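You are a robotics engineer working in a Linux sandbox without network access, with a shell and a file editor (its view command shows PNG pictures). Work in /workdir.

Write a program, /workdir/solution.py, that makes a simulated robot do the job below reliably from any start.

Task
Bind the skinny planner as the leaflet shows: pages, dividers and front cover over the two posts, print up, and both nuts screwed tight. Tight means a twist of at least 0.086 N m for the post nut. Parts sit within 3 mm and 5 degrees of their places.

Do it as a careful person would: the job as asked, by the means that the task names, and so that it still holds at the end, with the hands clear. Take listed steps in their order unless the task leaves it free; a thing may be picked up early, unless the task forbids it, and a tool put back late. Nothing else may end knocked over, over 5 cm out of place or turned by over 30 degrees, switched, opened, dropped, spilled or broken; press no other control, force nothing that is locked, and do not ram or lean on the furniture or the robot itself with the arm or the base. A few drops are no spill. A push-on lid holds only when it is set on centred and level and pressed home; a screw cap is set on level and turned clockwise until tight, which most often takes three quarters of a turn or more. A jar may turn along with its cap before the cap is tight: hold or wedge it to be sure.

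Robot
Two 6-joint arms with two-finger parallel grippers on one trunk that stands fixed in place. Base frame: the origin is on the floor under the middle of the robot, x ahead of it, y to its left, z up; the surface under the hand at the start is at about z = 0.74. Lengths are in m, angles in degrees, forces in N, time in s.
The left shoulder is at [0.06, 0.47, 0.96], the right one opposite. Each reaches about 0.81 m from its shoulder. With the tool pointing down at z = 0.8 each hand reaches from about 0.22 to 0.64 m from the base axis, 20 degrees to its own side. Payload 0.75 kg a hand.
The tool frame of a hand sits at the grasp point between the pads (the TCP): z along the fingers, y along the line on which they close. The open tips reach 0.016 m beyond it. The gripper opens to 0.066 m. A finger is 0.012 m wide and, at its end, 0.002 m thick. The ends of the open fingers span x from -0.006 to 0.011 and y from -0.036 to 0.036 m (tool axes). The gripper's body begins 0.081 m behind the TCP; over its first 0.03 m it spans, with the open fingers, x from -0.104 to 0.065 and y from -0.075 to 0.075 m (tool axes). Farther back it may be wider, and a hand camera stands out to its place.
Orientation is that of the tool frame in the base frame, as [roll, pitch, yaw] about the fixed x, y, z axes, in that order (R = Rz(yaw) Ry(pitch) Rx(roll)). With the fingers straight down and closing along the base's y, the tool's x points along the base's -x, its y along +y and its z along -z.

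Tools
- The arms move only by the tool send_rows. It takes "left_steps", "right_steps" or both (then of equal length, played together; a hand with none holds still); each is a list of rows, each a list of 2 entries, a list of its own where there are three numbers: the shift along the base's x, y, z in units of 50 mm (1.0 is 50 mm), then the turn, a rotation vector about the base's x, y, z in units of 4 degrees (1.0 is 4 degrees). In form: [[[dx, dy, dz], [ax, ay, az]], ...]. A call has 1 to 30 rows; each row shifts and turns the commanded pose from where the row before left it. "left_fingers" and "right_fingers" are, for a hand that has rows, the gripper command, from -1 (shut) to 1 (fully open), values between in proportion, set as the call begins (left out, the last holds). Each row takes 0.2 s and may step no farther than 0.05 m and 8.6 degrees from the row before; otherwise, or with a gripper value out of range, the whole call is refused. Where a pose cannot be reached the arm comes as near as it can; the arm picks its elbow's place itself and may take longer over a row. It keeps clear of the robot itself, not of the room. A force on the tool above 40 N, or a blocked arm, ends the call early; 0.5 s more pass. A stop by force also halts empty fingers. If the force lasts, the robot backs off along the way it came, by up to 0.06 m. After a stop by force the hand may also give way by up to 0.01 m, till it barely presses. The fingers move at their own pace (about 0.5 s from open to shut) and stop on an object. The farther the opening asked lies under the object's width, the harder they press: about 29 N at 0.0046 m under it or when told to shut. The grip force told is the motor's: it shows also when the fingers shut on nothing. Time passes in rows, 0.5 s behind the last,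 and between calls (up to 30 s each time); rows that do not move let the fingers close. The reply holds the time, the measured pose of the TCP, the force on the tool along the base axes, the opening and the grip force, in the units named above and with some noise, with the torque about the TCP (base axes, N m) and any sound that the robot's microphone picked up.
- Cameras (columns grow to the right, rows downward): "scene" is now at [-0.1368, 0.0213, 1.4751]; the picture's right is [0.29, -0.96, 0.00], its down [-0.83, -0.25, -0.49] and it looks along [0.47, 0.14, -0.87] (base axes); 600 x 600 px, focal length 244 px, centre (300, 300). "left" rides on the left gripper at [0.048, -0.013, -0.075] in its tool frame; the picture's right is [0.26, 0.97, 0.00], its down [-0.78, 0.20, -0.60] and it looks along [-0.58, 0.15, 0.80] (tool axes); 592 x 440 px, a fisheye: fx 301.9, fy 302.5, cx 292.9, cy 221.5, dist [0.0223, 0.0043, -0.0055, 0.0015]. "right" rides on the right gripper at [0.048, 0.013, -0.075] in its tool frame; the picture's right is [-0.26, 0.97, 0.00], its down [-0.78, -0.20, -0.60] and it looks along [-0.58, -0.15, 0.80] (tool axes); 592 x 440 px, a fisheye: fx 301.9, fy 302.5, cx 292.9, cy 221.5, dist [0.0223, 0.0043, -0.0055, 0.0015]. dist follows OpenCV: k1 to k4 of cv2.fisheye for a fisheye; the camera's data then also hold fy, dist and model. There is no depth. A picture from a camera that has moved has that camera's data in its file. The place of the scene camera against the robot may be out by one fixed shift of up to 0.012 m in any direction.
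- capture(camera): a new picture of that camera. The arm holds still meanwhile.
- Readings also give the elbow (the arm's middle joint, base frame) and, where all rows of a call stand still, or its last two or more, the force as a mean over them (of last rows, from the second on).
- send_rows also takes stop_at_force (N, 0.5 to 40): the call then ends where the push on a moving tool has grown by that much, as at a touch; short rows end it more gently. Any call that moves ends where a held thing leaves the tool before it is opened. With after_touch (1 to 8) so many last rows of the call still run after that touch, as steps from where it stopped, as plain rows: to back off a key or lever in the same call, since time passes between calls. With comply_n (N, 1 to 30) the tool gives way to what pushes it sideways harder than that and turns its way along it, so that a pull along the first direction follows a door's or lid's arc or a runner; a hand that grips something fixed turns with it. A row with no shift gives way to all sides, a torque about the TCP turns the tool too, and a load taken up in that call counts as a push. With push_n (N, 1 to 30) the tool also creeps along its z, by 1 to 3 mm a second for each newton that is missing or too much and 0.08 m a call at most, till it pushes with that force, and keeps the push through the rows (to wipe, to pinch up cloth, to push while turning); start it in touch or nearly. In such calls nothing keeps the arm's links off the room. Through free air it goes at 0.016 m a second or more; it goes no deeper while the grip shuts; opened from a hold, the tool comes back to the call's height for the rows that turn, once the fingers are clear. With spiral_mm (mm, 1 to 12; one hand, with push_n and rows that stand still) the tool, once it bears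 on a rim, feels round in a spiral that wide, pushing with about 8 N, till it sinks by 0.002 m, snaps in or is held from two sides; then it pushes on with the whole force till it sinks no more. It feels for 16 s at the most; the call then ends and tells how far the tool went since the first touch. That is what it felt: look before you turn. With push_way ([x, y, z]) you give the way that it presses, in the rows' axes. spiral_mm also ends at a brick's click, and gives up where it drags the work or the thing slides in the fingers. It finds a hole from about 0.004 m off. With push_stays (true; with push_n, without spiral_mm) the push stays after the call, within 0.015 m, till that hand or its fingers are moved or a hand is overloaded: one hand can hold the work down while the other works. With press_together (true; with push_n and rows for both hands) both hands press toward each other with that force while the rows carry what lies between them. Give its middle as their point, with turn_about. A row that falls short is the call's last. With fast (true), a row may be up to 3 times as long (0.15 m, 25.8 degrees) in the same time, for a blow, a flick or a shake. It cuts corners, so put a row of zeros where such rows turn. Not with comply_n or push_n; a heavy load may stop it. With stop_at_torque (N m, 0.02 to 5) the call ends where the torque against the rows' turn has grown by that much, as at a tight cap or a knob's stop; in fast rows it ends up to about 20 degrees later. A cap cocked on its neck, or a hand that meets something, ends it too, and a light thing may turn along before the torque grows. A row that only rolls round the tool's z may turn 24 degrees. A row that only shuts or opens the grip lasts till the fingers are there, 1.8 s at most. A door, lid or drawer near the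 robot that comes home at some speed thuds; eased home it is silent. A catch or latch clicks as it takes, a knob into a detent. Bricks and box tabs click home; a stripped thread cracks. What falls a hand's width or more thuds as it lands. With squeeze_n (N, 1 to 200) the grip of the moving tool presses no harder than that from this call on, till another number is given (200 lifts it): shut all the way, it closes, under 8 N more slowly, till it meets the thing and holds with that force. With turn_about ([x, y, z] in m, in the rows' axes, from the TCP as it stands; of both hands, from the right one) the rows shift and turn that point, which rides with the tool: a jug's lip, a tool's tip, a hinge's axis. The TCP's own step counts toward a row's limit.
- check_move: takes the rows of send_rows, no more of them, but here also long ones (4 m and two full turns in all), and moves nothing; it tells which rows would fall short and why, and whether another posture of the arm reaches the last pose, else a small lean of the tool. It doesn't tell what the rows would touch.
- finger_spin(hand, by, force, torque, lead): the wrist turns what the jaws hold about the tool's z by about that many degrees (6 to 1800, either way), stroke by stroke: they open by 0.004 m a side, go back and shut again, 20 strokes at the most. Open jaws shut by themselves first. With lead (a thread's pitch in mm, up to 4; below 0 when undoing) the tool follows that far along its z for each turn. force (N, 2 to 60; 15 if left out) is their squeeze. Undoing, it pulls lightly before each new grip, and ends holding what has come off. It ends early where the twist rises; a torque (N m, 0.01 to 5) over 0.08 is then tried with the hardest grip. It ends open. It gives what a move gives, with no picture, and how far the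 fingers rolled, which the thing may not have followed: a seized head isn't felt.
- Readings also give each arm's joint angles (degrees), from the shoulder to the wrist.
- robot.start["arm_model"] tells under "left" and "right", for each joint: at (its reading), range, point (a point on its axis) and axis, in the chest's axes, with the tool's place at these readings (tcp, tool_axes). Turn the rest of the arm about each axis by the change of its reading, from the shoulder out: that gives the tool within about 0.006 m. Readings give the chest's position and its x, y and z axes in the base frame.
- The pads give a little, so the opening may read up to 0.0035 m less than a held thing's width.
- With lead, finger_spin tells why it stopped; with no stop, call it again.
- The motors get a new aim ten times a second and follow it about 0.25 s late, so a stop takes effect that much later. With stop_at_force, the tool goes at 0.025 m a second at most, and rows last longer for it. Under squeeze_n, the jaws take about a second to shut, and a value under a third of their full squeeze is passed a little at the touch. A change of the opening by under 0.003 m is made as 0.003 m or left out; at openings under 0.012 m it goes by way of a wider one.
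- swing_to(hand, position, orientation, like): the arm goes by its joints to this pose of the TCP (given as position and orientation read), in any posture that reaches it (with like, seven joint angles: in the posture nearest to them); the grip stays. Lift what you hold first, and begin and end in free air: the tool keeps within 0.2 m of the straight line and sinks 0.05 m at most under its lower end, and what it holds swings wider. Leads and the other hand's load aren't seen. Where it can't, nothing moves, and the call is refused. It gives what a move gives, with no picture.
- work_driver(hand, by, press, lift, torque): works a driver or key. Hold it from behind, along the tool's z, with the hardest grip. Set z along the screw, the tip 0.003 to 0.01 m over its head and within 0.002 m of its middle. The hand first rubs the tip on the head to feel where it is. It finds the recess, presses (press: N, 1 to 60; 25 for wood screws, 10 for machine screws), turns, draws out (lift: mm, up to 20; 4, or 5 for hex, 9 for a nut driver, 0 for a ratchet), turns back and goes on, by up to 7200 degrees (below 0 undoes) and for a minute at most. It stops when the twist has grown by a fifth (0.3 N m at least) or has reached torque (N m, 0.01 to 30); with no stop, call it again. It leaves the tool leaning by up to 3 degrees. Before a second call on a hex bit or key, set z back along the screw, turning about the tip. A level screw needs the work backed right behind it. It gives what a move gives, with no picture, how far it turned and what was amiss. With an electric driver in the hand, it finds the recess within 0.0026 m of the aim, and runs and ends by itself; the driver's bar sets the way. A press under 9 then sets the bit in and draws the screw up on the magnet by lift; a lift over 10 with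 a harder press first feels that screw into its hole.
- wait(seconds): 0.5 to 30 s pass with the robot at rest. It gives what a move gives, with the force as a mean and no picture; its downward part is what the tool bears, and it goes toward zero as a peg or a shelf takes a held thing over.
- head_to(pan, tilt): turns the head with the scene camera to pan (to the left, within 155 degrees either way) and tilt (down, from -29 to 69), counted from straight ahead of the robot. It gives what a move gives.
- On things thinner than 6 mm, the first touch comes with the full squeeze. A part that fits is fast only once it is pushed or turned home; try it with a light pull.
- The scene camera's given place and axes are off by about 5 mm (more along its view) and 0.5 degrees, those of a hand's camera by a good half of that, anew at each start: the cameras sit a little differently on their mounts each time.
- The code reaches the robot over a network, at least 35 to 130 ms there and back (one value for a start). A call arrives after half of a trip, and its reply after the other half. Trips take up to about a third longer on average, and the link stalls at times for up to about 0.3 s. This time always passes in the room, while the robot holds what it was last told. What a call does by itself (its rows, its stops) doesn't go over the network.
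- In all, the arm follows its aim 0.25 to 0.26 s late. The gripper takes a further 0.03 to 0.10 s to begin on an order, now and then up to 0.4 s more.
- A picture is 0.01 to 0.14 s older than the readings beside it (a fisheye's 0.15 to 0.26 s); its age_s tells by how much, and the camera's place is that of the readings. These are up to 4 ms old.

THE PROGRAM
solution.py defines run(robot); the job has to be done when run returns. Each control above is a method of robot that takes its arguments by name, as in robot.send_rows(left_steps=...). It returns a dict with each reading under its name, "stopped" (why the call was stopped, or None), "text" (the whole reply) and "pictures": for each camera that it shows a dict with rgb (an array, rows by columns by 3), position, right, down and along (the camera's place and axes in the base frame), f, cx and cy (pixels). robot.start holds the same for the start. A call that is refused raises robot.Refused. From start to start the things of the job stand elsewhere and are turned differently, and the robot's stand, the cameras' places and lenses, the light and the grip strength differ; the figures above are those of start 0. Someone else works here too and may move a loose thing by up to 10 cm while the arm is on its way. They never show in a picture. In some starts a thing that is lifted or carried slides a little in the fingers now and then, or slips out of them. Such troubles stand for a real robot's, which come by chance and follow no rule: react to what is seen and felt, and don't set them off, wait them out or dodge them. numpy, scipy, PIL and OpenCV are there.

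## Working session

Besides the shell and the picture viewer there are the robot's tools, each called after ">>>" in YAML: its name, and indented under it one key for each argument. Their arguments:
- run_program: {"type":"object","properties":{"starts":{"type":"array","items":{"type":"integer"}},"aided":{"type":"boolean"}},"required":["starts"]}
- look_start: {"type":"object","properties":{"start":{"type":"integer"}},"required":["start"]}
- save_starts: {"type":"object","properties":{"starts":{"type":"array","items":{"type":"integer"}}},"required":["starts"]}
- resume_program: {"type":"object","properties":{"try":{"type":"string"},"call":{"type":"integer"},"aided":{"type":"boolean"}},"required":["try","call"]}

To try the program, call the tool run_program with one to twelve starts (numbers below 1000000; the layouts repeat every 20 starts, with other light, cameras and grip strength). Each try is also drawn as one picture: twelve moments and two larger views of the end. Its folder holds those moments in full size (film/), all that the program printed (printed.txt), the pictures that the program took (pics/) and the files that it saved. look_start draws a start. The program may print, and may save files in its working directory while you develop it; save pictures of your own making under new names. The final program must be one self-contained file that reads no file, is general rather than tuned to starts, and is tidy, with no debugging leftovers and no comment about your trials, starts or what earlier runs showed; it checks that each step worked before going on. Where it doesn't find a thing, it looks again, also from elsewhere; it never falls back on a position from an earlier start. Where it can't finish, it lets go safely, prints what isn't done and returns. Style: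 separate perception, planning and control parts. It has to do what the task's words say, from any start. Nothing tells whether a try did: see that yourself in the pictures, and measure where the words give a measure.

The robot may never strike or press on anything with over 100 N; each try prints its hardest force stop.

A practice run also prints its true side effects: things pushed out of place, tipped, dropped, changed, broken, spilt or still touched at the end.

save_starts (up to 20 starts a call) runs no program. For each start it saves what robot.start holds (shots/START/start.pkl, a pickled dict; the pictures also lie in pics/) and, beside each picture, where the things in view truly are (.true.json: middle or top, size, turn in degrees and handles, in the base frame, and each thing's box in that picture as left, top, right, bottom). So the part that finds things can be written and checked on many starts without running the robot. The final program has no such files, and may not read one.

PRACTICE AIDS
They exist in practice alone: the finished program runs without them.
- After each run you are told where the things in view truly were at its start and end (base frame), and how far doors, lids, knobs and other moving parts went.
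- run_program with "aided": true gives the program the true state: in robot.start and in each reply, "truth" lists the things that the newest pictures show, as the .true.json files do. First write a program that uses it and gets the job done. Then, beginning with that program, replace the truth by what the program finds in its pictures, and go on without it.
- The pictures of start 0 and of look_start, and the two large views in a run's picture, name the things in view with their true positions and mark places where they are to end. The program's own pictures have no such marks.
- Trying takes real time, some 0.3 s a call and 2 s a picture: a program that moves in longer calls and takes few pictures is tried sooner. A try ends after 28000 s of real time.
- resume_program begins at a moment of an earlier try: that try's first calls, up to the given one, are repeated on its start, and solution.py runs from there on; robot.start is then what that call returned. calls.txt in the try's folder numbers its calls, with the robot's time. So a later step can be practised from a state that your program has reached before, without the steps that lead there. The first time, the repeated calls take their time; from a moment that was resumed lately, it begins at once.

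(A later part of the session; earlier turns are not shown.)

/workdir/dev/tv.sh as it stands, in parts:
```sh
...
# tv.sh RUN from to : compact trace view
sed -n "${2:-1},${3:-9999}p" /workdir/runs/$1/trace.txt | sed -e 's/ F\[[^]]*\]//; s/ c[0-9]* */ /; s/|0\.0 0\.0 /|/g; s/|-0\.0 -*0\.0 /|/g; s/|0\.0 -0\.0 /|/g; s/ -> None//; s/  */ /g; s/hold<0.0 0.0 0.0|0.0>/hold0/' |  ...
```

```bash
cd /workdir && cat src/f_model.py; cat src/e_sight.py
```

```text
# ======================================================================================
# Planning: the arm's geometry
# ======================================================================================

class Chain:
    """An arm's six joints as the robot reads them, in the base frame."""

    def __init__(self, model, chest):
        self.real = real = [k for k, (low, high) in enumerate(model["range"]) if high > low]
        self.rest = np.radians(model["at"])[real]
        self.limits = np.radians(model["range"])[real]
        self.axes = unit(np.array(model["axis"])[real]) @ chest[:3, :3].T
        self.points = carry(chest, np.array(model["point"])[real])
        self.tool = chest @ pose(nearest_rotation(np.array(model["tool_axes"]).T), model["tcp"])
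        shoulder, elbow, wrist = self.points[[1, 2, 4]]
        self.shoulder = shift(*shoulder)
        self.span = np.linalg.norm(elbow - shoulder) + np.linalg.norm(wrist - elbow)
        self.wrist = carry(inverse(self.tool), wrist)

    def forward(self, angles):
        """The tool's pose, and how it shifts and turns with each joint."""
        link, axes, points = np.eye(4), [], []
        for axis, point, rotation in zip(self.axes, self.points, turn(self.axes * (angles - self.rest)[:, None])):
            axes.append(link[:3, :3] @ axis)
            points.append(carry(link, point))
            link = link @ pose(rotation, point - rotation @ point)
        tool = link @ self.tool
        return tool, np.hstack([np.cross(axes, tool[:3, 3] - points), axes]).T


def solve_angles(forward, goal, near):
    """Joint angles close to `near` that bring the tool to the goal, and whether they do."""
    angles = np.array(near, float)
    for _ in range(30):
        tool, slope = forward(angles)
        miss = difference(goal, tool)
        if np.abs(miss).max() < 1e-6:
            break
        step = np.linalg.solve(slope.T @ slope + 1e-6 * np.eye(6), slope.T @ miss)
        angles += step * min(1, 0.3 / np.abs(step).max())
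    return angles, np.abs(miss).max() < 1e-4


@dataclass
class Landmark:
    """A level thing that stood still while it was seen, once or more, as (angles, fit)."""
    place: np.ndarray
    height: float
    sightings: list = field(default_factory=list)


class ArmModel:
    """Where a hand and its camera truly are, learnt from the landmarks that the camera sees.

    The unknowns are each joint's offset, how far it sags under its lever, and the camera's mount.
    """
    SPREAD = np.r_[np.array([0.3, 1.5, 1.5, 3, 3, 5]) * DEG, [1.5 * DEG] * 6, [1 * MM] * 3, [0.25 * DEG] * 3]
    POSTURE = np.array([32, 92, 0, 55]) * DEG
    SIGHTING_SPREAD = np.array([0.2 * MM, 0.2 * MM, 0.3 * MM, 0.3 * DEG, 0.2 * DEG, 0.1 * DEG])
    HEIGHT_SPREAD = 0.5 * MM

    def __init__(self, chain, mount):
        self.chain = chain
        self.mount = mount
        self.errors = np.zeros(len(self.SPREAD))
        self.landmarks = []

    def levers(self, angles):
        return self.chain.forward(angles)[1][2]

    def forward(self, angles):
        return self.chain.forward(angles + self.errors[:6] + self.errors[6:12] * self.levers(angles))

    def tool(self, angles):
        return self.forward(angles)[0]

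    def camera_in_tool(self):
        return self.mount @ nudge(self.errors[12:])

    def camera(self, angles):
        return self.tool(angles) @ self.camera_in_tool()

    def reach(self, goal):
        """The elbow-up joint angles for a true pose of the tool, or None."""
        chain = self.chain
        if np.linalg.norm(carry(goal, chain.wrist) - chain.shoulder[:3, 3]) > chain.span:
            return None
        bearings = [np.arctan2(*(place - chain.shoulder)[1::-1, 3]) for place in (goal, chain.tool)]
        seed = np.r_[chain.rest[0] + chain.axes[0, 2] * wrapped(bearings[0] - bearings[1]), self.POSTURE, 0]
        tool, slope = self.forward(seed)
        seed[5] = slope[5, 5] * wrapped(yaw_of(goal) - yaw_of(tool))
        angles, reached = solve_angles(self.forward, goal, seed)
        angles = wrapped(angles)
        return angles if reached and self.leeway(angles) > 0 else None

    def leeway(self, angles):
        """How far the tightest joint is from its stop, a straight elbow or a straight wrist."""
        low, high = self.chain.limits.T
        return min((angles - low).min(), (high - angles).min(), (angles[2] - 16 * DEG) / 2, angles[4] - 4 * DEG)

    def learn(self, landmark, angles, fit):
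        """Adds a sighting, then adjusts the arm's errors and the landmarks' places together."""
        if not landmark.sightings:
            self.landmarks.append(landmark)
        landmark.sightings.append((angles, fit))
        for _ in range(3):
            self.adjust()

    def forget(self, landmark):
        self.landmarks = [other for other in self.landmarks if other is not landmark]
        self.errors[:] = 0
        for _ in range(5):
            self.adjust()

    def worst_miss(self, landmark):
        misses = [self.sighting_miss(landmark.place, *sighting)[0] for sighting in landmark.sightings]
        return np.linalg.norm(np.array(misses)[:, :3], axis=1).max()

    def adjust(self):
        count = len(self.errors)
        size = count + 4 * len(self.landmarks)
        normal, pull = np.zeros((size, size)), np.zeros(size)
        normal[:count, :count] = np.diag(self.SPREAD ** -2.0)
        pull[:count] = -self.errors / self.SPREAD ** 2
        for first, landmark in zip(range(count, size, 4), self.landmarks):
            normal[first + 2, first + 2] += self.HEIGHT_SPREAD ** -2
            pull[first + 2] += (landmark.height - landmark.place[2, 3]) / self.HEIGHT_SPREAD ** 2
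            unknowns = np.r_[:count, first:first + 4]
            for angles, fit in landmark.sightings:
                miss, slope = self.sighting_miss(landmark.place, angles, fit)
                weight = np.linalg.inv(np.linalg.inv(fit.information + np.eye(6))
                                       + np.diag(self.SIGHTING_SPREAD ** 2))
                weight /= 1 + (miss @ weight @ miss) / 30 * (len(self.landmarks) > 1)
                normal[np.ix_(unknowns, unknowns)] += slope.T @ weight @ slope
                pull[unknowns] -= slope.T @ weight @ miss
        step = np.linalg.solve(normal, pull)
        self.errors += step[:count]
        for change, landmark in zip(step[count:].reshape(-1, 4), self.landmarks):
            landmark.place = flat_pose(*(np.r_[landmark.place[:3, 3], yaw_of(landmark.place)] + change))

    def sighting_miss(self, place, angles, fit):
        """How far a landmark lies from where it was seen, and how that changes with each unknown."""
        tool, joints = self.forward(angles)
        camera = tool @ self.camera_in_tool()
        back = place[:3, :3].T

        def felt_at_landmark(motions, centre):
            shifts = motions[:3] + np.cross(motions[3:].T, place[:3, 3] - centre).T
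            return np.vstack([back @ shifts, back @ motions[3:]])

        joints = felt_at_landmark(joints, tool[:3, 3])
        mount = felt_at_landmark(np.kron(np.eye(2), camera[:3, :3]), camera[:3, 3])
        own = felt_at_landmark(np.eye(6)[:, [0, 1, 2, 5]], place[:3, 3])
        slope = np.hstack([-joints, -joints * self.levers(angles), -mount, own])
        return as_vector(inverse(camera @ fit.in_camera) @ place), slope


def straight_path(model, start, end, pace):
    """Joint angles that take the tool along a straight line, by at most `pace` or 7 degrees a step."""
    ends = [model.tool(angles)[:3, 3] for angles in (start, end)]
    count = int(max(np.linalg.norm(ends[1] - ends[0]) / pace, np.abs(end - start).max() / (7 * DEG))) + 1
    while True:
        path = []
        for share in np.arange(1, count + 1) / count:
            between = start + share * (end - start)
            goal = pose(model.tool(between)[:3, :3], ends[0] + share * (ends[1] - ends[0]))
            angles, reached = solve_angles(model.forward, goal, between)
            path.append(angles if reached and model.leeway(angles) > 0 else between)
        tools = [model.tool(angles) for angles in [start, *path]]
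        if count > 90 or all(np.linalg.norm(difference(b, a)[3:]) < 6.5 * DEG for a, b in zip(tools, tools[1:])):
            return path
        count += 1 + count // 5
WORK_AREA = (0.12, 0.62, -0.45, 0.85)
FARTHEST_X = 0.56
SHEET_SPREAD = [5 * MM] * 3 + [2 * DEG] * 3
SHEET_REACHES = (12, 8, 5, 3, 2, 2)
SURE, PLAUSIBLE = 0.8, 0.55


def area_round(place, reach):
    x, y = place[:2, 3]
    return x - reach, x + reach, y - reach, y + reach


def seen_at_height(picture, place, z):
    """The pose slid along its line of sight to the height z."""
    sight = (place - picture.pose)[:3, 3]
    return shift(*sight * (z - place[2, 3]) / sight[2]) @ place


def white_balance(picture):
    """The gains for red, green and blue that give the table its own hue in a view from afar."""
    image, shown = top_view(picture, TABLE_Z, WORK_AREA, 5 * MM)
    colours, table = image[shown], np.array(TABLE_COLOUR, float)
    for width in (0.5, 0.3, 0.15, 0.1, 0.1):
        distances = np.linalg.norm((contrast_features(colours) - contrast_features(table)) * [0.4, 1, 1], axis=1)
        table = np.average(colours, 0, np.exp(-0.5 * (distances / width) ** 2) + 1e-9)
    gains = TABLE_COLOUR / table
    return np.clip(gains / gains.mean(), 0.75, 1.3)


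def colour_misses(picture, colour):
    """How far a seen colour is from each sheet's own, under the exposure and glare that suit it best."""
    exposures, glares = np.array(list(product(np.geomspace(0.4, 2.5, 40), (0, 20, 40)))).T
    own = np.array([sheet.colour for sheet in LEAFLET_ORDER])[:, None]
    shades = contrast_features(np.minimum((own + glares[:, None]) * exposures[:, None], picture.ceiling))
    misses = np.linalg.norm(shades - contrast_features(colour), axis=2)
    return np.hypot(misses, 0.2 * np.log(exposures)).min(1)


def has_colour(picture, part, place):
    """Whether both halves of a plain sheet are about as near its colour as to another sheet's."""
    for side in (-1, 1) if part.is_plain else ():
        grid = [(x, side * y, 0) for x, y in product(range(-52, 53, 4), (10, 16, 22))]
        pixels = picture.pixels_of(carry(place, np.array([grid]) * MM))
        colours = picture.sample(pixels)[picture.shows(pixels)]
        if len(colours) > 10:
            darker = colours[colours.sum(1) <= np.percentile(colours.sum(1), 70)]
            misses = colour_misses(picture, np.median(darker, 0))
            if misses[LEAFLET_ORDER.index(part)] > 1.3 * misses.min():
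                return False
    return True


def both_ends(*places):
    return [place @ end for place, end in product(places, ENDS)]


def sheet_candidates(picture, part, z, area, pitch, count):
    """Likely level poses of a sheet, best first; each may be turned end for end."""
    yaws = np.arange(0, 180 if part.is_plain else 360, 10) * DEG
    places = search(picture, part, z, area, pitch, yaws, 12)
    return [place for place in places if has_colour(picture, part, place)][:count]


def fit_lying(picture, part, place, spread, reaches):
    """Fits a sheet either way round. A poor fit may have caught the long sides alone, so it's slid along them."""
    fit = best_fit(picture, part.edges, both_ends(place), spread, reaches)
    if fit.support < SURE:
        starts = both_ends(*[fit.place @ shift(x * MM) for x in range(-27, 28, 9)])
        fit = max(fit, best_fit(picture, part.edges, starts, spread, reaches), key=lambda fit: fit.support)
    return fit


def could_lie(part, place):
    """Whether a sheet's lowest corner is somewhere between the table and the posts' ends."""
    return TABLE_Z - 10 * MM < part.underside(place)[:, 2].min() < POST_TOP_Z + 10 * MM


def fit_leaning(picture, part, place, reaches):
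    """Fits a sheet that looks as if it lay about there, but may lean and lie higher or lower."""
    leans = [tipped(x * DEG, y * DEG) for x, y in product((-34, -17, 0, 17, 34), (-12, 0, 12))]
    starts = [seen_at_height(picture, place, z) @ lean for lean, z in product(leans, (0.746, 0.758, 0.770, 0.782))]
    for survivors in (6, 1):
        fits = [fit_edges(picture, part.edges, start, [6 * MM] * 3 + [8 * DEG] * 3, reaches) for start in starts]
        fits = sorted(fits, key=lambda fit: (not could_lie(part, fit.place), -fit.support))[:survivors]
        starts = both_ends(*[fit.place @ shift(x * MM) for fit in fits for x in (-8, 0, 8)])
    return fits[0]


def spot_sheets(picture, part, z, area, enough, may_lean=False):
    """Where a picture taken from afar shows the sheet, likeliest first."""
    spread, reaches = [8 * MM, 8 * MM, 5 * MM, 1 * DEG, 1 * DEG, 5 * DEG], (5, 3, 2, 2)
    candidates = sheet_candidates(picture, part, z, area, 3 * MM, 4)
    fits = [fit_lying(picture, part, place, spread, reaches) for place in candidates]
    if may_lean and all(fit.support < SURE for fit in fits):
        fits += [fit_leaning(picture, part, place, reaches) for place in candidates[:2]]
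    places = []
    for fit in sorted(fits, key=lambda fit: -fit.support):
        place = levelled(seen_at_height(picture, fit.place, z))
        if fit.support > enough and place[0, 3] < FARTHEST_X and all(apart(place, p) > 20 * MM for p in places):
            places.append(place)
    return places


def sight_sheet(picture, part, guess):
    """Measures a sheet that lies near the guess in a close picture, level or leaning; or None."""
    def measured(place):
        return fit_lying(picture, part, place, SHEET_SPREAD, SHEET_REACHES)

    def attempts():
        yield measured(guess)
        candidates = sheet_candidates(picture, part, guess[2, 3], area_round(guess, 0.17), 2.5 * MM, 3)
        yield from map(measured, candidates)
        leaning = (fit_leaning(picture, part, place, SHEET_REACHES) for place in candidates[:2])
        yield from (fit for fit in leaning if fit.support > SURE)

    fits = []
    for fit in attempts():
        if fit.support > PLAUSIBLE and could_lie(part, fit.place) and has_colour(picture, part, fit.place):
            fits.append(fit)
            if fit.support > SURE:
                break
    return measured(max(fits, key=lambda fit: fit.support).place) if fits else None


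def fit_level(picture, edges, places):
    """Fits something that is known to lie level and at the height of the places."""
    spread = [3 * MM, 3 * MM, 0.5 * MM, 0.3 * DEG, 0.3 * DEG, 3 * DEG]
    starts = [shift(x * MM, y * MM) @ place for place in places for x, y in product((0, -2, 2, -4, 4), repeat=2)]
    return best_fit(picture, edges, starts, spread, (4, 3, 2, 2))


def sight_stack(picture, top, known):
    """Measures the top sheet of the planner, which may have been slid since it was known; or None."""
    fit = fit_level(picture, top.edges, [known])
    moved = None if fit.support > SURE else sight_sheet(picture, top, known)
    if moved is not None and not is_near(moved.place @ ENDS[1], known, 8 * MM, 8 * DEG):
        other = fit_level(picture, top.edges, [levelled(seen_at_height(picture, moved.place, known[2, 3]))])
        fit = other if other.support > fit.support + 0.1 else fit
    return fit if fit.support > PLAUSIBLE else None


def sight_round_post(picture, top, known, post):
    """Measures the planner from close by a post, about which it may have swung; or None."""
    edges = top.edges[np.linalg.norm(top.edges[:, POINT] - post, axis=1) < 60 * MM]
    swings = [known @ shift(*post) @ flat_pose(0, 0, 0, yaw * DEG) @ shift(*-post) for yaw in (0, -5, -10, 5, -20)]
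    for places in (swings[:1], swings[1:]):
        fit = fit_level(picture, edges, places)
        if fit.support > SURE:
            return fit
    return None


def sight_held(picture, part, guess):
    """Measures a part in the fingers, where it may have slid since it was at the guess; or None."""
    if part is NUT:
        slides = [shift(z=z * MM) for z in (-2, -4, -6)]
        spread, reaches, enough = [1 * MM, 1 * MM, 0.5 * MM, 1e-3, 1e-3, 1e-4], (6, 4, 3, 2, 2), 0.3
    else:
        leans = [tipped(x * DEG, y * DEG) for x, y in ((0, 0), (0, -7), (0, 7), (-9, 0), (9, 0))]
        slides = [shift(x * MM, 0, z * MM) @ lean for x, z, lean in product((-7, 0, 7), (0, -6), leans)]
        spread, reaches, enough = [3 * MM] * 3 + [3 * DEG] * 3, SHEET_REACHES, PLAUSIBLE
    fit = fit_edges(picture, part.edges, guess, spread, reaches)
    if fit.support < SURE:
        slid = best_fit(picture, part.edges, [guess @ slide for slide in slides], spread, reaches)
        fit = slid if slid.support > fit.support + 0.05 else fit
    return fit if fit.support > enough else None


def sight_posts(picture, top, posts):
    """Measures posts that stand in the holes of the top sheet; the fit is level with their ends."""
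    eye = carry(inverse(top), picture.pose[:3, 3])
    edges = np.vstack([post_edges(post, eye) for post in posts])
    starts = [top @ shift(x * MM, y * MM) for x, y in ((0, 0), (0.6, 0), (-0.6, 0), (0, 0.6), (0, -0.6))]
    spread = [1 * MM, 1 * MM, 0.05 * MM, 1e-4, 1e-4, 1 * DEG if len(posts) > 1 else 1e-4]
    return best_fit(picture, edges, starts, spread, (3, 2, 2))


def nut_candidates(picture, z, area, pitch, count, sides):
    """Level poses of spots that are yellower than what lies round them, best first.

    Of twelve sides, the given number with the least contrast count.
    """
    image, shown = top_view(picture, z, area, pitch)
    image = np.maximum(image, 0) + 10
    brass = np.log(image[..., 0] / image[..., 2])
    x, y = np.meshgrid(*[np.arange(-int(15 * MM / pitch), int(15 * MM / pitch) + 1) * pitch / MM] * 2)
    radius, sector = np.hypot(x, y), np.floor(np.arctan2(y, x) / (30 * DEG)) % 12
    contrasts = []
    for k in range(12):
        ring, outside = ((sector == k) & (low < radius) & (radius < high) for low, high in ((2.5, 6.5), (10, 15)))
        contrasts.append(under(brass, (ring / ring.sum() - outside / outside.sum()).astype(np.float32)))
    scores = np.sort(contrasts, 0)[:sides].mean(0) * cv2.erode(shown.astype(np.uint8), (radius < 5).astype(np.uint8))
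    return [flat_pose(x, y, z, 0) for row, column, x, y in peaks(scores, area, pitch, 15 * MM, count)
            if scores[row, column] > 0.25]


def spot_nuts(picture, z, area):
    """Where a picture taken from afar shows nuts, likeliest first."""
    return [place for place in nut_candidates(picture, z, area, 1.2 * MM, 6, 2) if place[0, 3] < FARTHEST_X]


def sight_nuts(picture, guess, reach):
    """Measures the upright nuts within `reach` of the guess in a close picture, nearest first."""
    edges, z = np.vstack([NUT.edges, NUT_BORE]), guess[2, 3]
    fits = [best_fit(picture, edges, [seen_at_height(picture, place, z + rise * MM) for rise in (0, -7, 7)],
                     [3 * MM] * 3 + [1e-3, 1e-3, 1e-4], (6, 4, 3, 2, 2))
            for place in nut_candidates(picture, z, area_round(guess, reach + 15 * MM), 0.6 * MM, 5, 6)]
    places = [flat_pose(*fit.place[:3, 3], yaw_of(guess)) for fit in fits if fit.support > PLAUSIBLE]
    return sorted(places, key=lambda place: apart(place, guess))


def shows_nut(picture, place):
    """Whether the top face of a nut at this place would have the colour or the glint of brass."""
    pixels = picture.pixels_of(carry(place, [circle_edges(0, 0, 5, count=24)[:, POINT]]))
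    red, _, blue = np.maximum(picture.sample(pixels)[picture.shows(pixels)], 0).T
    brass = np.maximum(np.log((red + 10) / (blue + 10)), (red - 130) / 100)
    return len(brass) > 6 and np.percentile(brass, 30) > 0.7


def sight_nut_face(picture, guess):
    """The pose of a nut's top face that is close to the guess; the guess where the picture doesn't tell."""
    starts = [guess @ shift(x * MM, y * MM) for x, y in ((0, 0), (1, 0), (-1, 0), (0, 1), (0, -1))]
    fit = best_fit(picture, NUT_FACE, starts, [1 * MM] * 3 + [1e-4] * 3, (4, 3, 2, 2))
    return seen_at_height(picture, fit.place, guess[2, 3]) if fit.support > 0.5 else guess


def spot_tray(picture, guesses):
    """The pose of a tray that lies near one of the guesses; or None."""
    spread = [5 * MM, 5 * MM, 1 * MM, 0.3 * DEG, 0.3 * DEG, 3 * DEG]
    fit = best_fit(picture, TRAY_EDGES, [at_height(guess, TRAY_RIM_Z) for guess in guesses], spread, (8, 5, 3, 2))
    return levelled(fit.place, TRAY_RIM_Z) if fit.support > PLAUSIBLE else None
```

```bash
cd /workdir && grep -v "stops so far" runs/019_start6/trace.txt | sed -e 's/ c[0-9]* */ /; s/|0\.0 0\.0 /|/g; s/|-0\.0 -*0\.0 /|/g; s/|0\.0 -0\.0 /|/g; s/ -> None//; s/  */ /g' | cut -c1-230 | sed -n '30,140p'
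```

```text
 60.7 p22 > overview <348.6 605.6 762.8|8.0>
 63.7 p24 = overview -> . 
 63.7 p24 = spot_sheets teal divider 0.761 [0.1086, 0.5886, 0.3656, 0.8456] 0.8 -> [] 
 63.7 p24 = spot_sheets week pages 0.763 [0.1086, 0.5886, 0.3656, 0.8456] 0.8 -> [<359.3 519.0 763.0|8.1>] 
 63.7 p24 = spot_sheets orange divider 0.761 [0.1086, 0.5886, 0.3656, 0.8456] 0.8 -> [] 
 63.7 p24 = spot_sheets month pages 0.763 [0.1086, 0.5886, 0.3656, 0.8456] 0.8 -> [<334.8 689.8 763.0|7.9>] 
 63.7 p24 = spot_sheets front cover 0.761 [0.1086, 0.5886, 0.3656, 0.8456] 0.8 -> [] 
 63.7 p24 = spot_tray [12] -> <332.3 602.4 750.0|8.0> 
 63.7 p24 = spot_nuts 0.756 [0.1086, 0.5886, 0.3656, 0.8456] -> [<244.2 575.6 756.0|0.0>] 
 63.7 p24 > calibrate teal divider
 63.7 p24 > find teal divider
 71.2 p25 = spot_sheets teal divider 0.761 [0.12, 0.62, -0.45, 0.85] 0.55 True -> [<362.4 -106.0 761.0|1.7>] 
 71.2 p25 > overview <362.4 -106.0 761.0|1.7>
 76.5 p26 = overview -> . 
 76.5 p26 = spot_sheets teal divider 0.761 [0.1624, 0.5624, -0.306, 0.09397] 0.55 True -> [<365.9 -103.8 761.0|1.1>] 
 80.2 p28 = sight_sheet teal divider <365.9 -103.8 761.0|1.1> -> fit 1.00 <357.6 -101.0 759.3|-1.4 -1.5 2.0> 
 80.2 p28 = find -> <357.6 -101.0 761.0|2.0> 
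 82.2 p30 = sight_sheet teal divider <357.6 -101.0 761.0|2.0> -> fit 1.00 <357.5 -100.5 760.2|-1.4 -1.7 2.0> 
 86.3 p32 = sight_sheet teal divider <349.4 -93.9 761.0|0.8> -> fit 1.00 <348.7 -94.8 760.6|0.1 0.2 0.9> 
 92.9 p34 = sight_sheet teal divider <348.6 -96.4 761.0|0.7> -> fit 1.00 <349.6 -95.9 760.8|0.0 -0.3 0.8> 
 97.0 p35 = sight_sheet teal divider <348.7 -96.0 761.0|1.6> -> fit 1.00 <348.9 -96.0 761.1|-0.2 -0.0 1.6> 
 97.0 p35 = calibrate -> <348.3 -96.4 761.0|1.6> err [ 0. -0.3 0.6 2.5 -0.2 -0.8 0. 0.2 -0. -0.3 0.1 -0. ] mount [-0.3 0.4 -0. ] miss 0.24 
 97.0 p35 > survey <348.3 -96.4 761.0|1.6>
 97.0 p35 > overview <348.3 -96.4 761.0|1.6>
 100.1 p37 = overview -> . 
 100.1 p37 = spot_sheets orange divider 0.761 [0.1083, 0.5883, -0.3364, 0.1436] 0.8 -> [<343.0 76.6 761.0|1.7>] 
 100.1 p37 = spot_sheets front cover 0.761 [0.1083, 0.5883, -0.3364, 0.1436] 0.8 -> [<345.2 -9.9 761.0|1.8>] 
 100.1 p37 = spot_tray [12] -> <330.7 -9.9 750.0|1.8> 
 100.1 p37 = spot_nuts 0.756 [0.1083, 0.5883, -0.3364, 0.1436] -> [<257.1 -31.6 756.0|0.0>, <295.5 48.8 756.0|0.0>, <336.3 50.0 756.0|0.0>, <315.9 50.0 756.0|0.0>, <395.1 -101.2 756.0|0.0>] 
 100.1 p37 > fit_nut 0
 100.1 p37 > wedge_planner 0
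 106.0 p37 = choose_slide [8] -> slide 3.1 T<0.0 0.0 13.5|180.0> [<336.9 308.3 743.0|1.2>, <416.4 392.0 743.0|1.2>, <416.4 392.0 743.0|180.0>, <409.6 440.7 743.0|180.0>] 
 110.3 p38 = spot_tray [9] -> <333.3 604.3 750.0|8.1> 
 110.3 p38 = sight_tray left <332.3 602.4 750.0|8.0> -> <333.3 604.3 750.0|8.1> 
 110.3 p38 > slide_planner [[0.9642, <430.6 445.5 743.0|-179.9>], [0.4642, <410.7 442.7 743.0|-179.9>], [0.9642, <390.9 439.9 743.0|-179.9>], [1.464, <371.1 437.1 743.0|-179.9>], [1.964, <351.3 434.3 743.0|-179.9>], [2.464, <331.5
 110.3 p38 = choose_slide [[0.9642, <430.6 445.5 743.0|-179.9>], [0.4642, <410.7 442.7 743.0|-179.9>], [0.9642, <390.9 439.9 743.0|-179.9>], [1.464, <371.1 437.1 743.0|-179.9>], [1.964, <351.3 434.3 743.0|-179.9>], [2.464, <331.5 
 121.0 p39 = sight_stack back cover <336.9 308.3 743.0|1.2> -> fit 0.99 <335.8 308.4 743.0|0.1 0.2 1.4> 
 145.4 p40 TRUE backcove(421,432,757|180,t0)
 145.4 p41 = sight_stack back cover <417.8 438.0 743.0|-179.7> -> fit 0.99 <420.9 438.2 742.4|0.1 0.1 -179.4> 
 145.4 p41 ! slide_planner Setback the planner didn't get to where it was slid
 145.4 p41 ! wedge_planner Setback the planner didn't get to where it was slid
 145.4 p41 ! fit_nut Setback the planner didn't get to where it was slid
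 145.4 p41 PRINT Setback: the planner didn't get to where it was slid.
 145.4 p41 > fit_nut 0
 145.4 p41 > wedge_planner 0
 145.4 p41 = choose_slide [8] -> slide 0.7 T<0.0 0.0 13.5|180.0> [<420.9 438.2 742.7|-179.4>, <417.6 394.1 743.0|-179.4>, <417.6 394.1 743.0|-179.9>, <410.7 442.7 743.0|-179.9>] 
 150.2 p43 = spot_tray [9] -> <333.3 604.4 750.0|8.1> 
 150.2 p43 = sight_tray left <333.3 604.3 750.0|8.1> -> <333.3 604.4 750.0|8.1> 
 150.2 p43 > slide_planner [[0.9642, <430.7 445.7 743.0|-179.9>], [0.4642, <410.9 442.9 743.0|-179.9>], [0.9642, <391.1 440.1 743.0|-179.9>], [1.464, <371.3 437.2 743.0|-179.9>], [1.964, <351.5 434.4 743.0|-179.9>], [2.464, <331.7
 150.2 p43 = choose_slide [[0.9642, <430.7 445.7 743.0|-179.9>], [0.4642, <410.9 442.9 743.0|-179.9>], [0.9642, <391.1 440.1 743.0|-179.9>], [1.464, <371.3 437.2 743.0|-179.9>], [1.964, <351.5 434.4 743.0|-179.9>], [2.464, <331.7 
 154.9 p44 = sight_stack back cover <420.9 438.2 742.7|-179.4> -> fit 0.99 <420.6 438.1 742.7|0.1 0.1 -179.4> 
 170.8 p45 TRUE backcove(406,427,757|179,t0)
 170.8 p45 = sight_stack back cover <409.4 432.0 743.0|179.2> -> fit 0.99 <406.3 432.3 742.7|0.1 0.0 179.5> 
 170.8 p45 ! slide_planner Setback the planner didn't get to where it was slid
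 170.8 p45 ! wedge_planner Setback the planner didn't get to where it was slid
 170.8 p45 ! fit_nut Setback the planner didn't get to where it was slid
 170.8 p45 PRINT Setback: the planner didn't get to where it was slid.
 170.8 p45 > fit_nut 0
 170.8 p45 > wedge_planner 0
 170.8 p45 = choose_slide [8] -> slide 0.7 T<0.0 0.0 13.5|180.0> [<406.3 432.3 742.8|179.5>, <417.8 394.2 743.0|179.5>, <417.8 394.2 743.0|-179.9>, <410.9 442.9 743.0|-179.9>] 
 175.7 p47 = spot_tray [9] -> <333.2 604.5 750.0|8.1> 
 175.7 p47 = sight_tray left <333.3 604.4 750.0|8.1> -> <333.2 604.5 750.0|8.1> 
 175.7 p47 > slide_planner [[0.9642, <430.6 445.8 743.0|-179.9>], [0.4642, <410.8 442.9 743.0|-179.9>], [0.9642, <391.0 440.1 743.0|-179.9>], [1.464, <371.2 437.3 743.0|-179.9>], [1.964, <351.4 434.5 743.0|-179.9>], [2.464, <331.6
 175.7 p47 = choose_slide [[0.9642, <430.6 445.8 743.0|-179.9>], [0.4642, <410.8 442.9 743.0|-179.9>], [0.9642, <391.0 440.1 743.0|-179.9>], [1.464, <371.2 437.3 743.0|-179.9>], [1.964, <351.4 434.5 743.0|-179.9>], [2.464, <331.6 
 180.2 p48 = sight_stack back cover <406.3 432.3 742.8|179.5> -> fit 0.99 <406.3 432.1 742.6|0.1 0.1 179.5> 
 195.9 p49 TRUE backcove(410,430,757|179,t0)
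 195.9 p49 = sight_stack back cover <412.8 435.4 743.0|179.2> -> fit 0.99 <410.2 435.6 742.7|0.1 0.0 179.5> 
 195.9 p49 = slide_planner -> <410.8 442.9 743.0|-179.9> 
 195.9 p49 = choose_leg nut <244.2 575.6 756.0|0.0> <446.0 416.8 785.0|125.2> [] -> leg 0.4 left hold<1.5 0.0 0.0|0.0> <244.2 575.6 756.0|30.0>-><446.0 416.8 785.0|125.2> last 
 199.2 p51 = sight_nuts <244.2 575.6 756.0|30.0> 0.11 -> [<246.1 575.4 754.6|30.0>] 
 209.5 p51 = pick nut leg 0.4 left hold<1.5 0.0 0.0|0.0> <245.8 575.1 756.0|30.0>-><446.0 416.8 785.0|125.2> last toolT<251.3 576.7 820.0|0.1 -0.6 29.6> w13.9 F[-0.5, 0.3, -6.4] gripT<1.7 0.0 8.0|0.0> 
 209.5 p51 > set_nut 0
 214.5 p52 TRUE postnut(413,438,801|110,t1)
 214.5 p52 = sight_held nut <413.0 443.5 808.3|1.0 -0.9 125.5> -> fit 0.92 <412.4 444.4 806.3|1.0 -0.9 125.5> 
 214.5 p52 = look_with_load -> . toolT<412.2 444.9 816.3|1.0 -0.9 125.5> w13.9 F[-6.4, 1.8, 1.7] gripT<0.6 0.1 10.0|-0.0> 
 214.5 p52 = sight_stack back cover <410.2 435.6 742.8|179.5> -> fit 0.99 <410.1 435.8 743.1|179.5> 
 214.5 p52 = sight_posts <410.2 435.8 775.1|179.5> -> fit 0.88 <410.3 435.6 775.1|179.5> 
 231.0 p52 = set_on left T<445.7 417.4 793.1|125.2> err [-1.1 0.2 -1.7 0.3 0.4 -0.3] 
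 241.2 p52 REFUSED send_rows row 1 steps farther than a row can; nothing moved
 241.2 p52 = turn_nut 269/270 t0.060 p10 ERR left 1890 z790.3 w13.9 F[4.1 1.2 14.0] T-0.20 -> z787.3 w13.9 F[3.8 -0.9 12.3] T0.07
 241.2 p52 ! fit_nut Refused row 1 steps farther than a row can; nothing moved
 241.2 p52 PRINT Setback: row 1 steps farther than a row can; nothing moved.
 251.0 p52 PRINT Not done: the note pages not bound, the teal divider not bound, the week pages not bound, the orange divider not bound, the month pages not bound, the front cover not bound, nut 1 not tight, nut 2 not tight.
 251.0 p52 end cpu 24
```

```bash
cd /workdir && grep -v "stops so far" runs/019_start8/trace.txt | sed -e 's/ c[0-9]* */ /; s/|0\.0 0\.0 /|/g; s/|-0\.0 -*0\.0 /|/g; s/|0\.0 -0\.0 /|/g; s/ -> None//; s/  */ /g' | cut -c1-230 | sed -n '30,140p'
```

```text
 62.9 p24 > overview <353.4 497.1 763.0|1.4>
 66.0 p26 = overview -> . 
 66.0 p26 = spot_sheets teal divider 0.761 [0.1134, 0.5934, 0.2571, 0.7371] 0.8 -> [] 
 66.0 p26 = spot_sheets week pages 0.763 [0.1134, 0.5934, 0.2571, 0.7371] 0.8 -> [<356.2 412.7 763.0|1.6>] 
 66.0 p26 = spot_sheets orange divider 0.761 [0.1134, 0.5934, 0.2571, 0.7371] 0.8 -> [] 
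 66.0 p26 = spot_sheets month pages 0.763 [0.1134, 0.5934, 0.2571, 0.7371] 0.8 -> [<351.0 584.9 763.0|1.5>] 
 66.0 p26 = spot_sheets front cover 0.761 [0.1134, 0.5934, 0.2571, 0.7371] 0.8 -> [] 
 66.0 p26 = spot_tray [12] -> <338.8 498.3 750.0|1.5> 
 66.0 p26 = spot_nuts 0.756 [0.1134, 0.5934, 0.2571, 0.7371] -> [<255.0 405.9 756.0|0.0>] 
 66.0 p26 > calibrate teal divider
 66.0 p26 > find teal divider
 73.0 p27 = spot_sheets teal divider 0.761 [0.12, 0.62, -0.45, 0.85] 0.55 True -> [<345.7 -89.9 761.0|-3.9>] 
 73.0 p27 > overview <345.7 -89.9 761.0|-3.9>
 78.3 p29 = overview -> . 
 78.3 p29 = spot_sheets teal divider 0.761 [0.1457, 0.5457, -0.2899, 0.1101] 0.55 True -> [<356.0 -95.2 761.0|-1.1>] 
 82.2 p31 = sight_sheet teal divider <356.0 -95.2 761.0|-1.1> -> fit 1.00 <347.0 -98.7 759.7|-1.6 -1.6 -0.2> 
 82.2 p31 = find -> <347.0 -98.7 761.0|-0.2> 
 84.4 p33 = sight_sheet teal divider <347.0 -98.7 761.0|-0.2> -> fit 1.00 <346.7 -97.4 760.3|-1.6 -1.6 -0.1> 
 88.7 p35 = sight_sheet teal divider <339.4 -89.9 761.0|-1.3> -> fit 1.00 <341.1 -90.4 760.9|-0.1 0.1 -1.2> 
 95.5 p37 = sight_sheet teal divider <339.9 -89.2 761.0|-3.8> -> fit 1.00 <339.9 -89.5 761.2|0.2 -0.2 -3.7> 
 99.8 p38 = sight_sheet teal divider <340.0 -89.3 761.0|-3.8> -> fit 1.00 <340.0 -89.3 761.0|-0.2 -0.1 -3.8> 
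 99.8 p38 = calibrate -> <339.6 -89.5 761.0|-3.9> err [ 0. 0.2 -0.1 2.4 -0.1 2.6 0. 0.4 0.1 -0.1 0. 0. ] mount [ 0.3 -0.2 -0.2] miss 0.10 
 99.8 p38 > survey <339.6 -89.5 761.0|-3.9>
 99.8 p38 > overview <339.6 -89.5 761.0|-3.9>
 103.0 p40 = overview -> . 
 103.0 p40 = spot_sheets orange divider 0.761 [0.09962, 0.5796, -0.3295, 0.1505] 0.8 -> [<351.0 84.0 761.0|-3.8>] 
 103.0 p40 = spot_sheets front cover 0.761 [0.09962, 0.5796, -0.3295, 0.1505] 0.8 -> [<345.0 -2.4 761.0|-3.7>] 
 103.0 p40 = spot_tray [12] -> <329.7 -1.0 750.0|-3.8> 
 103.0 p40 = spot_nuts 0.756 [0.09962, 0.5796, -0.3295, 0.1505] -> [<240.0 4.1 756.0|0.0>, <296.4 62.9 756.0|0.0>, <303.6 112.1 756.0|0.0>, <355.2 -1.9 756.0|0.0>, <362.4 56.9 756.0|0.0>] 
 103.0 p40 > fit_nut 0
 103.0 p40 > wedge_planner 0
 109.0 p40 = choose_slide [9] -> slide 2.3 T<0.0 0.0 13.5|180.0> [<353.4 265.5 743.0|18.0>, <398.6 279.8 743.0|18.0>, <398.6 279.8 743.0|173.5>, <397.3 328.9 743.0|173.5>] 
 113.6 p41 = spot_tray [9] -> <339.7 497.5 750.0|1.6> 
 113.6 p41 = sight_tray left <338.8 498.3 750.0|1.5> -> <339.7 497.5 750.0|1.6> 
 113.6 p41 > slide_planner [[0.9642, <418.5 328.7 743.0|173.6>], [0.4642, <398.5 328.2 743.0|173.6>], [0.9642, <378.5 327.6 743.0|173.6>], [1.464, <358.5 327.1 743.0|173.6>], [1.964, <338.5 326.5 743.0|173.6>], [2.464, <318.5 326.
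 113.6 p41 = choose_slide [[0.9642, <418.5 328.7 743.0|173.6>], [0.4642, <398.5 328.2 743.0|173.6>], [0.9642, <378.5 327.6 743.0|173.6>], [1.464, <358.5 327.1 743.0|173.6>], [1.964, <338.5 326.5 743.0|173.6>], [2.464, <318.5 326.0
 123.9 p43 = sight_stack back cover <353.4 265.5 743.0|18.0> -> fit 1.00 <353.6 264.9 743.1|0.0 -0.1 17.9> 
 146.6 p44 TRUE backcove(395,324,757|172,t0)
 146.6 p45 = sight_stack back cover <397.7 328.9 743.0|173.2> -> fit 0.99 <398.3 329.7 742.8|0.1 0.1 172.7> 
 146.6 p45 = slide_planner -> <398.5 328.2 743.0|173.6> 
 146.6 p45 = choose_leg nut <255.0 405.9 756.0|0.0> <431.6 306.8 785.0|113.4> [] -> leg 0.4 left hold<1.5 0.0 0.0|0.0> <255.0 405.9 756.0|0.0>-><431.6 306.8 785.0|113.4> last 
 149.9 p46 = sight_nuts <255.0 405.9 756.0|0.0> 0.11 -> [<253.4 402.3 755.1|0.0>] 
 160.4 p46 = pick nut leg 0.4 left hold<1.5 0.0 0.0|0.0> <253.2 402.2 756.0|0.0>-><431.6 306.8 785.0|113.4> last toolT<255.9 401.3 819.1|0.1 -0.3 0.5> w13.6 F[-0.7, 2.3, -5.4] gripT<1.3 0.0 7.9|0.0> 
 160.4 p46 > set_nut 0
 165.9 p47 TRUE postnut(402,330,803|36,t1)
 165.9 p47 = sight_held nut <405.4 336.1 807.3|0.9 -0.4 113.4> -> fit 1.00 <404.8 336.4 807.2|0.9 -0.4 113.4> 
 165.9 p47 = look_with_load -> . toolT<405.0 337.4 815.2|0.9 -0.4 113.4> w13.6 F[-7.9, 4.1, 0.3] gripT<0.8 -0.5 8.0|-0.0> 
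 165.9 p47 = sight_stack back cover <398.2 329.7 742.9|172.7> -> fit 0.99 <398.0 329.9 742.7|0.1 0.1 172.8> 
 165.9 p47 = sight_posts <398.0 329.8 774.8|172.8> -> fit 0.88 <398.2 329.1 774.8|172.8> 
 203.3 p47 = set_on left T<431.7 307.3 790.8|113.3> err [-1. -0.3 -2. 0.1 0.2 0.3] 
 212.2 p47 REFUSED send_rows row 1 steps farther than a row can; nothing moved
 212.2 p47 = turn_nut 269/270 t0.060 p10 ERR left 1890 z788.4 w13.6 F[2.0 -1.1 15.2] T0.11 -> z787.8 w13.6 F[1.2 -0.6 15.0] T0.06
 212.2 p47 ! fit_nut Refused row 1 steps farther than a row can; nothing moved
 212.2 p47 PRINT Setback: row 1 steps farther than a row can; nothing moved.
 216.3 p47 > fit_nut 0
 216.3 p47 > has_nut 0
 227.6 p48 TRUE postnut(427,300,776|127,t0)
 227.6 p48 = sight_stack back cover <398.0 329.8 742.8|172.8> -> fit 0.97 <397.0 330.1 742.7|0.1 0.1 172.1> 
 227.6 p48 = has_nut -> True 
 234.2 p48 > screw_down 0
 234.2 p49 TRUE backcove(394,324,757|171,t0) postnut(427,300,776|127,t0)
 234.2 p49 = sight_round_post back cover <397.1 330.1 742.8|172.1> -> fit 0.92 <397.0 330.2 742.7|172.2> 
 246.9 p49 ! screw_down Setback the left arm fell short (stopped in row 7 (left hand): the force on the tool passed its limit at 45 N (the readings are from after the stop); the commanded pose is now the measured one)
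 246.9 p49 ! fit_nut Setback the left arm fell short (stopped in row 7 (left hand): the force on the tool passed its limit at 45 N (the readings are from after the stop); the commanded pose is now the measured one)
 246.9 p49 PRINT Setback: the left arm fell short (stopped in row 7 (left hand): the force on the tool passed its limit at 45 N (the readings are from after the stop); the commanded pose is now the measured one).
 250.7 p49 > fit_nut 0
 250.7 p49 > has_nut 0
 252.3 p50 TRUE backcove(383,317,757|167,t0) postnut(414,290,776|130,t0)
 252.3 p51 = sight_sheet back cover <397.0 330.2 743.0|172.2> -> fit 0.81 <331.7 410.5 733.0|-2.0 0.9 -179.0> (6s cpu)
 252.3 p51 = sight_stack back cover <397.0 330.2 743.0|172.2> -> fit 0.67 <332.1 403.8 742.5|0.4 -0.0 -178.4> (6s cpu)
 261.0 p52 = sight_sheet back cover <332.3 404.0 742.8|-178.4> -> fit 0.63 <374.9 396.5 766.7|-1.9 0.6 -178.7> (6s cpu)
 261.0 p52 = sight_stack back cover <332.3 404.0 742.8|-178.4> (6s cpu)
 268.7 p53 = sight_sheet back cover <332.3 404.0 742.8|-178.4> (5s cpu)
 268.7 p53 = sight_stack back cover <332.3 404.0 742.8|-178.4> (6s cpu)
 275.9 p55 = sight_sheet back cover <332.3 404.0 742.8|-178.4> -> fit 0.65 <354.3 396.0 766.2|-1.6 1.8 -178.8> (6s cpu)
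 275.9 p55 = sight_stack back cover <332.3 404.0 742.8|-178.4> (6s cpu)
 275.9 p55 ! has_nut Setback the planner isn't where it was
 275.9 p55 ! fit_nut Setback the planner isn't where it was
 275.9 p55 PRINT Setback: the planner isn't where it was.
 275.9 p55 > has_nut 0
 283.6 p56 = sight_sheet back cover <332.3 404.0 742.8|-178.4> (5s cpu)
 283.6 p56 = sight_stack back cover <332.3 404.0 742.8|-178.4> (6s cpu)
 290.8 p58 = sight_sheet back cover <332.3 404.0 742.8|-178.4> -> fit 0.64 <359.0 398.4 760.7|0.7 0.7 -178.7> (6s cpu)
 290.8 p58 = sight_stack back cover <332.3 404.0 742.8|-178.4> (6s cpu)
 298.6 p60 = sight_sheet back cover <332.3 404.0 742.8|-178.4> (5s cpu)
 298.6 p60 = sight_stack back cover <332.3 404.0 742.8|-178.4> (6s cpu)
 305.9 p62 = sight_sheet back cover <332.3 404.0 742.8|-178.4> -> fit 0.65 <374.7 396.5 766.3|-1.6 0.8 -178.8> (6s cpu)
 305.9 p62 = sight_stack back cover <332.3 404.0 742.8|-178.4> (6s cpu)
 305.9 p62 ! has_nut Setback the planner isn't where it was
 305.9 p62 PRINT Setback: the planner isn't where it was.
 317.5 p62 PRINT Not done: the note pages not bound, the teal divider not bound, the week pages not bound, the orange divider not bound, the month pages not bound, the front cover not bound, nut 1 not tight, nut 2 not tight.
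 317.5 p62 end cpu 70
```

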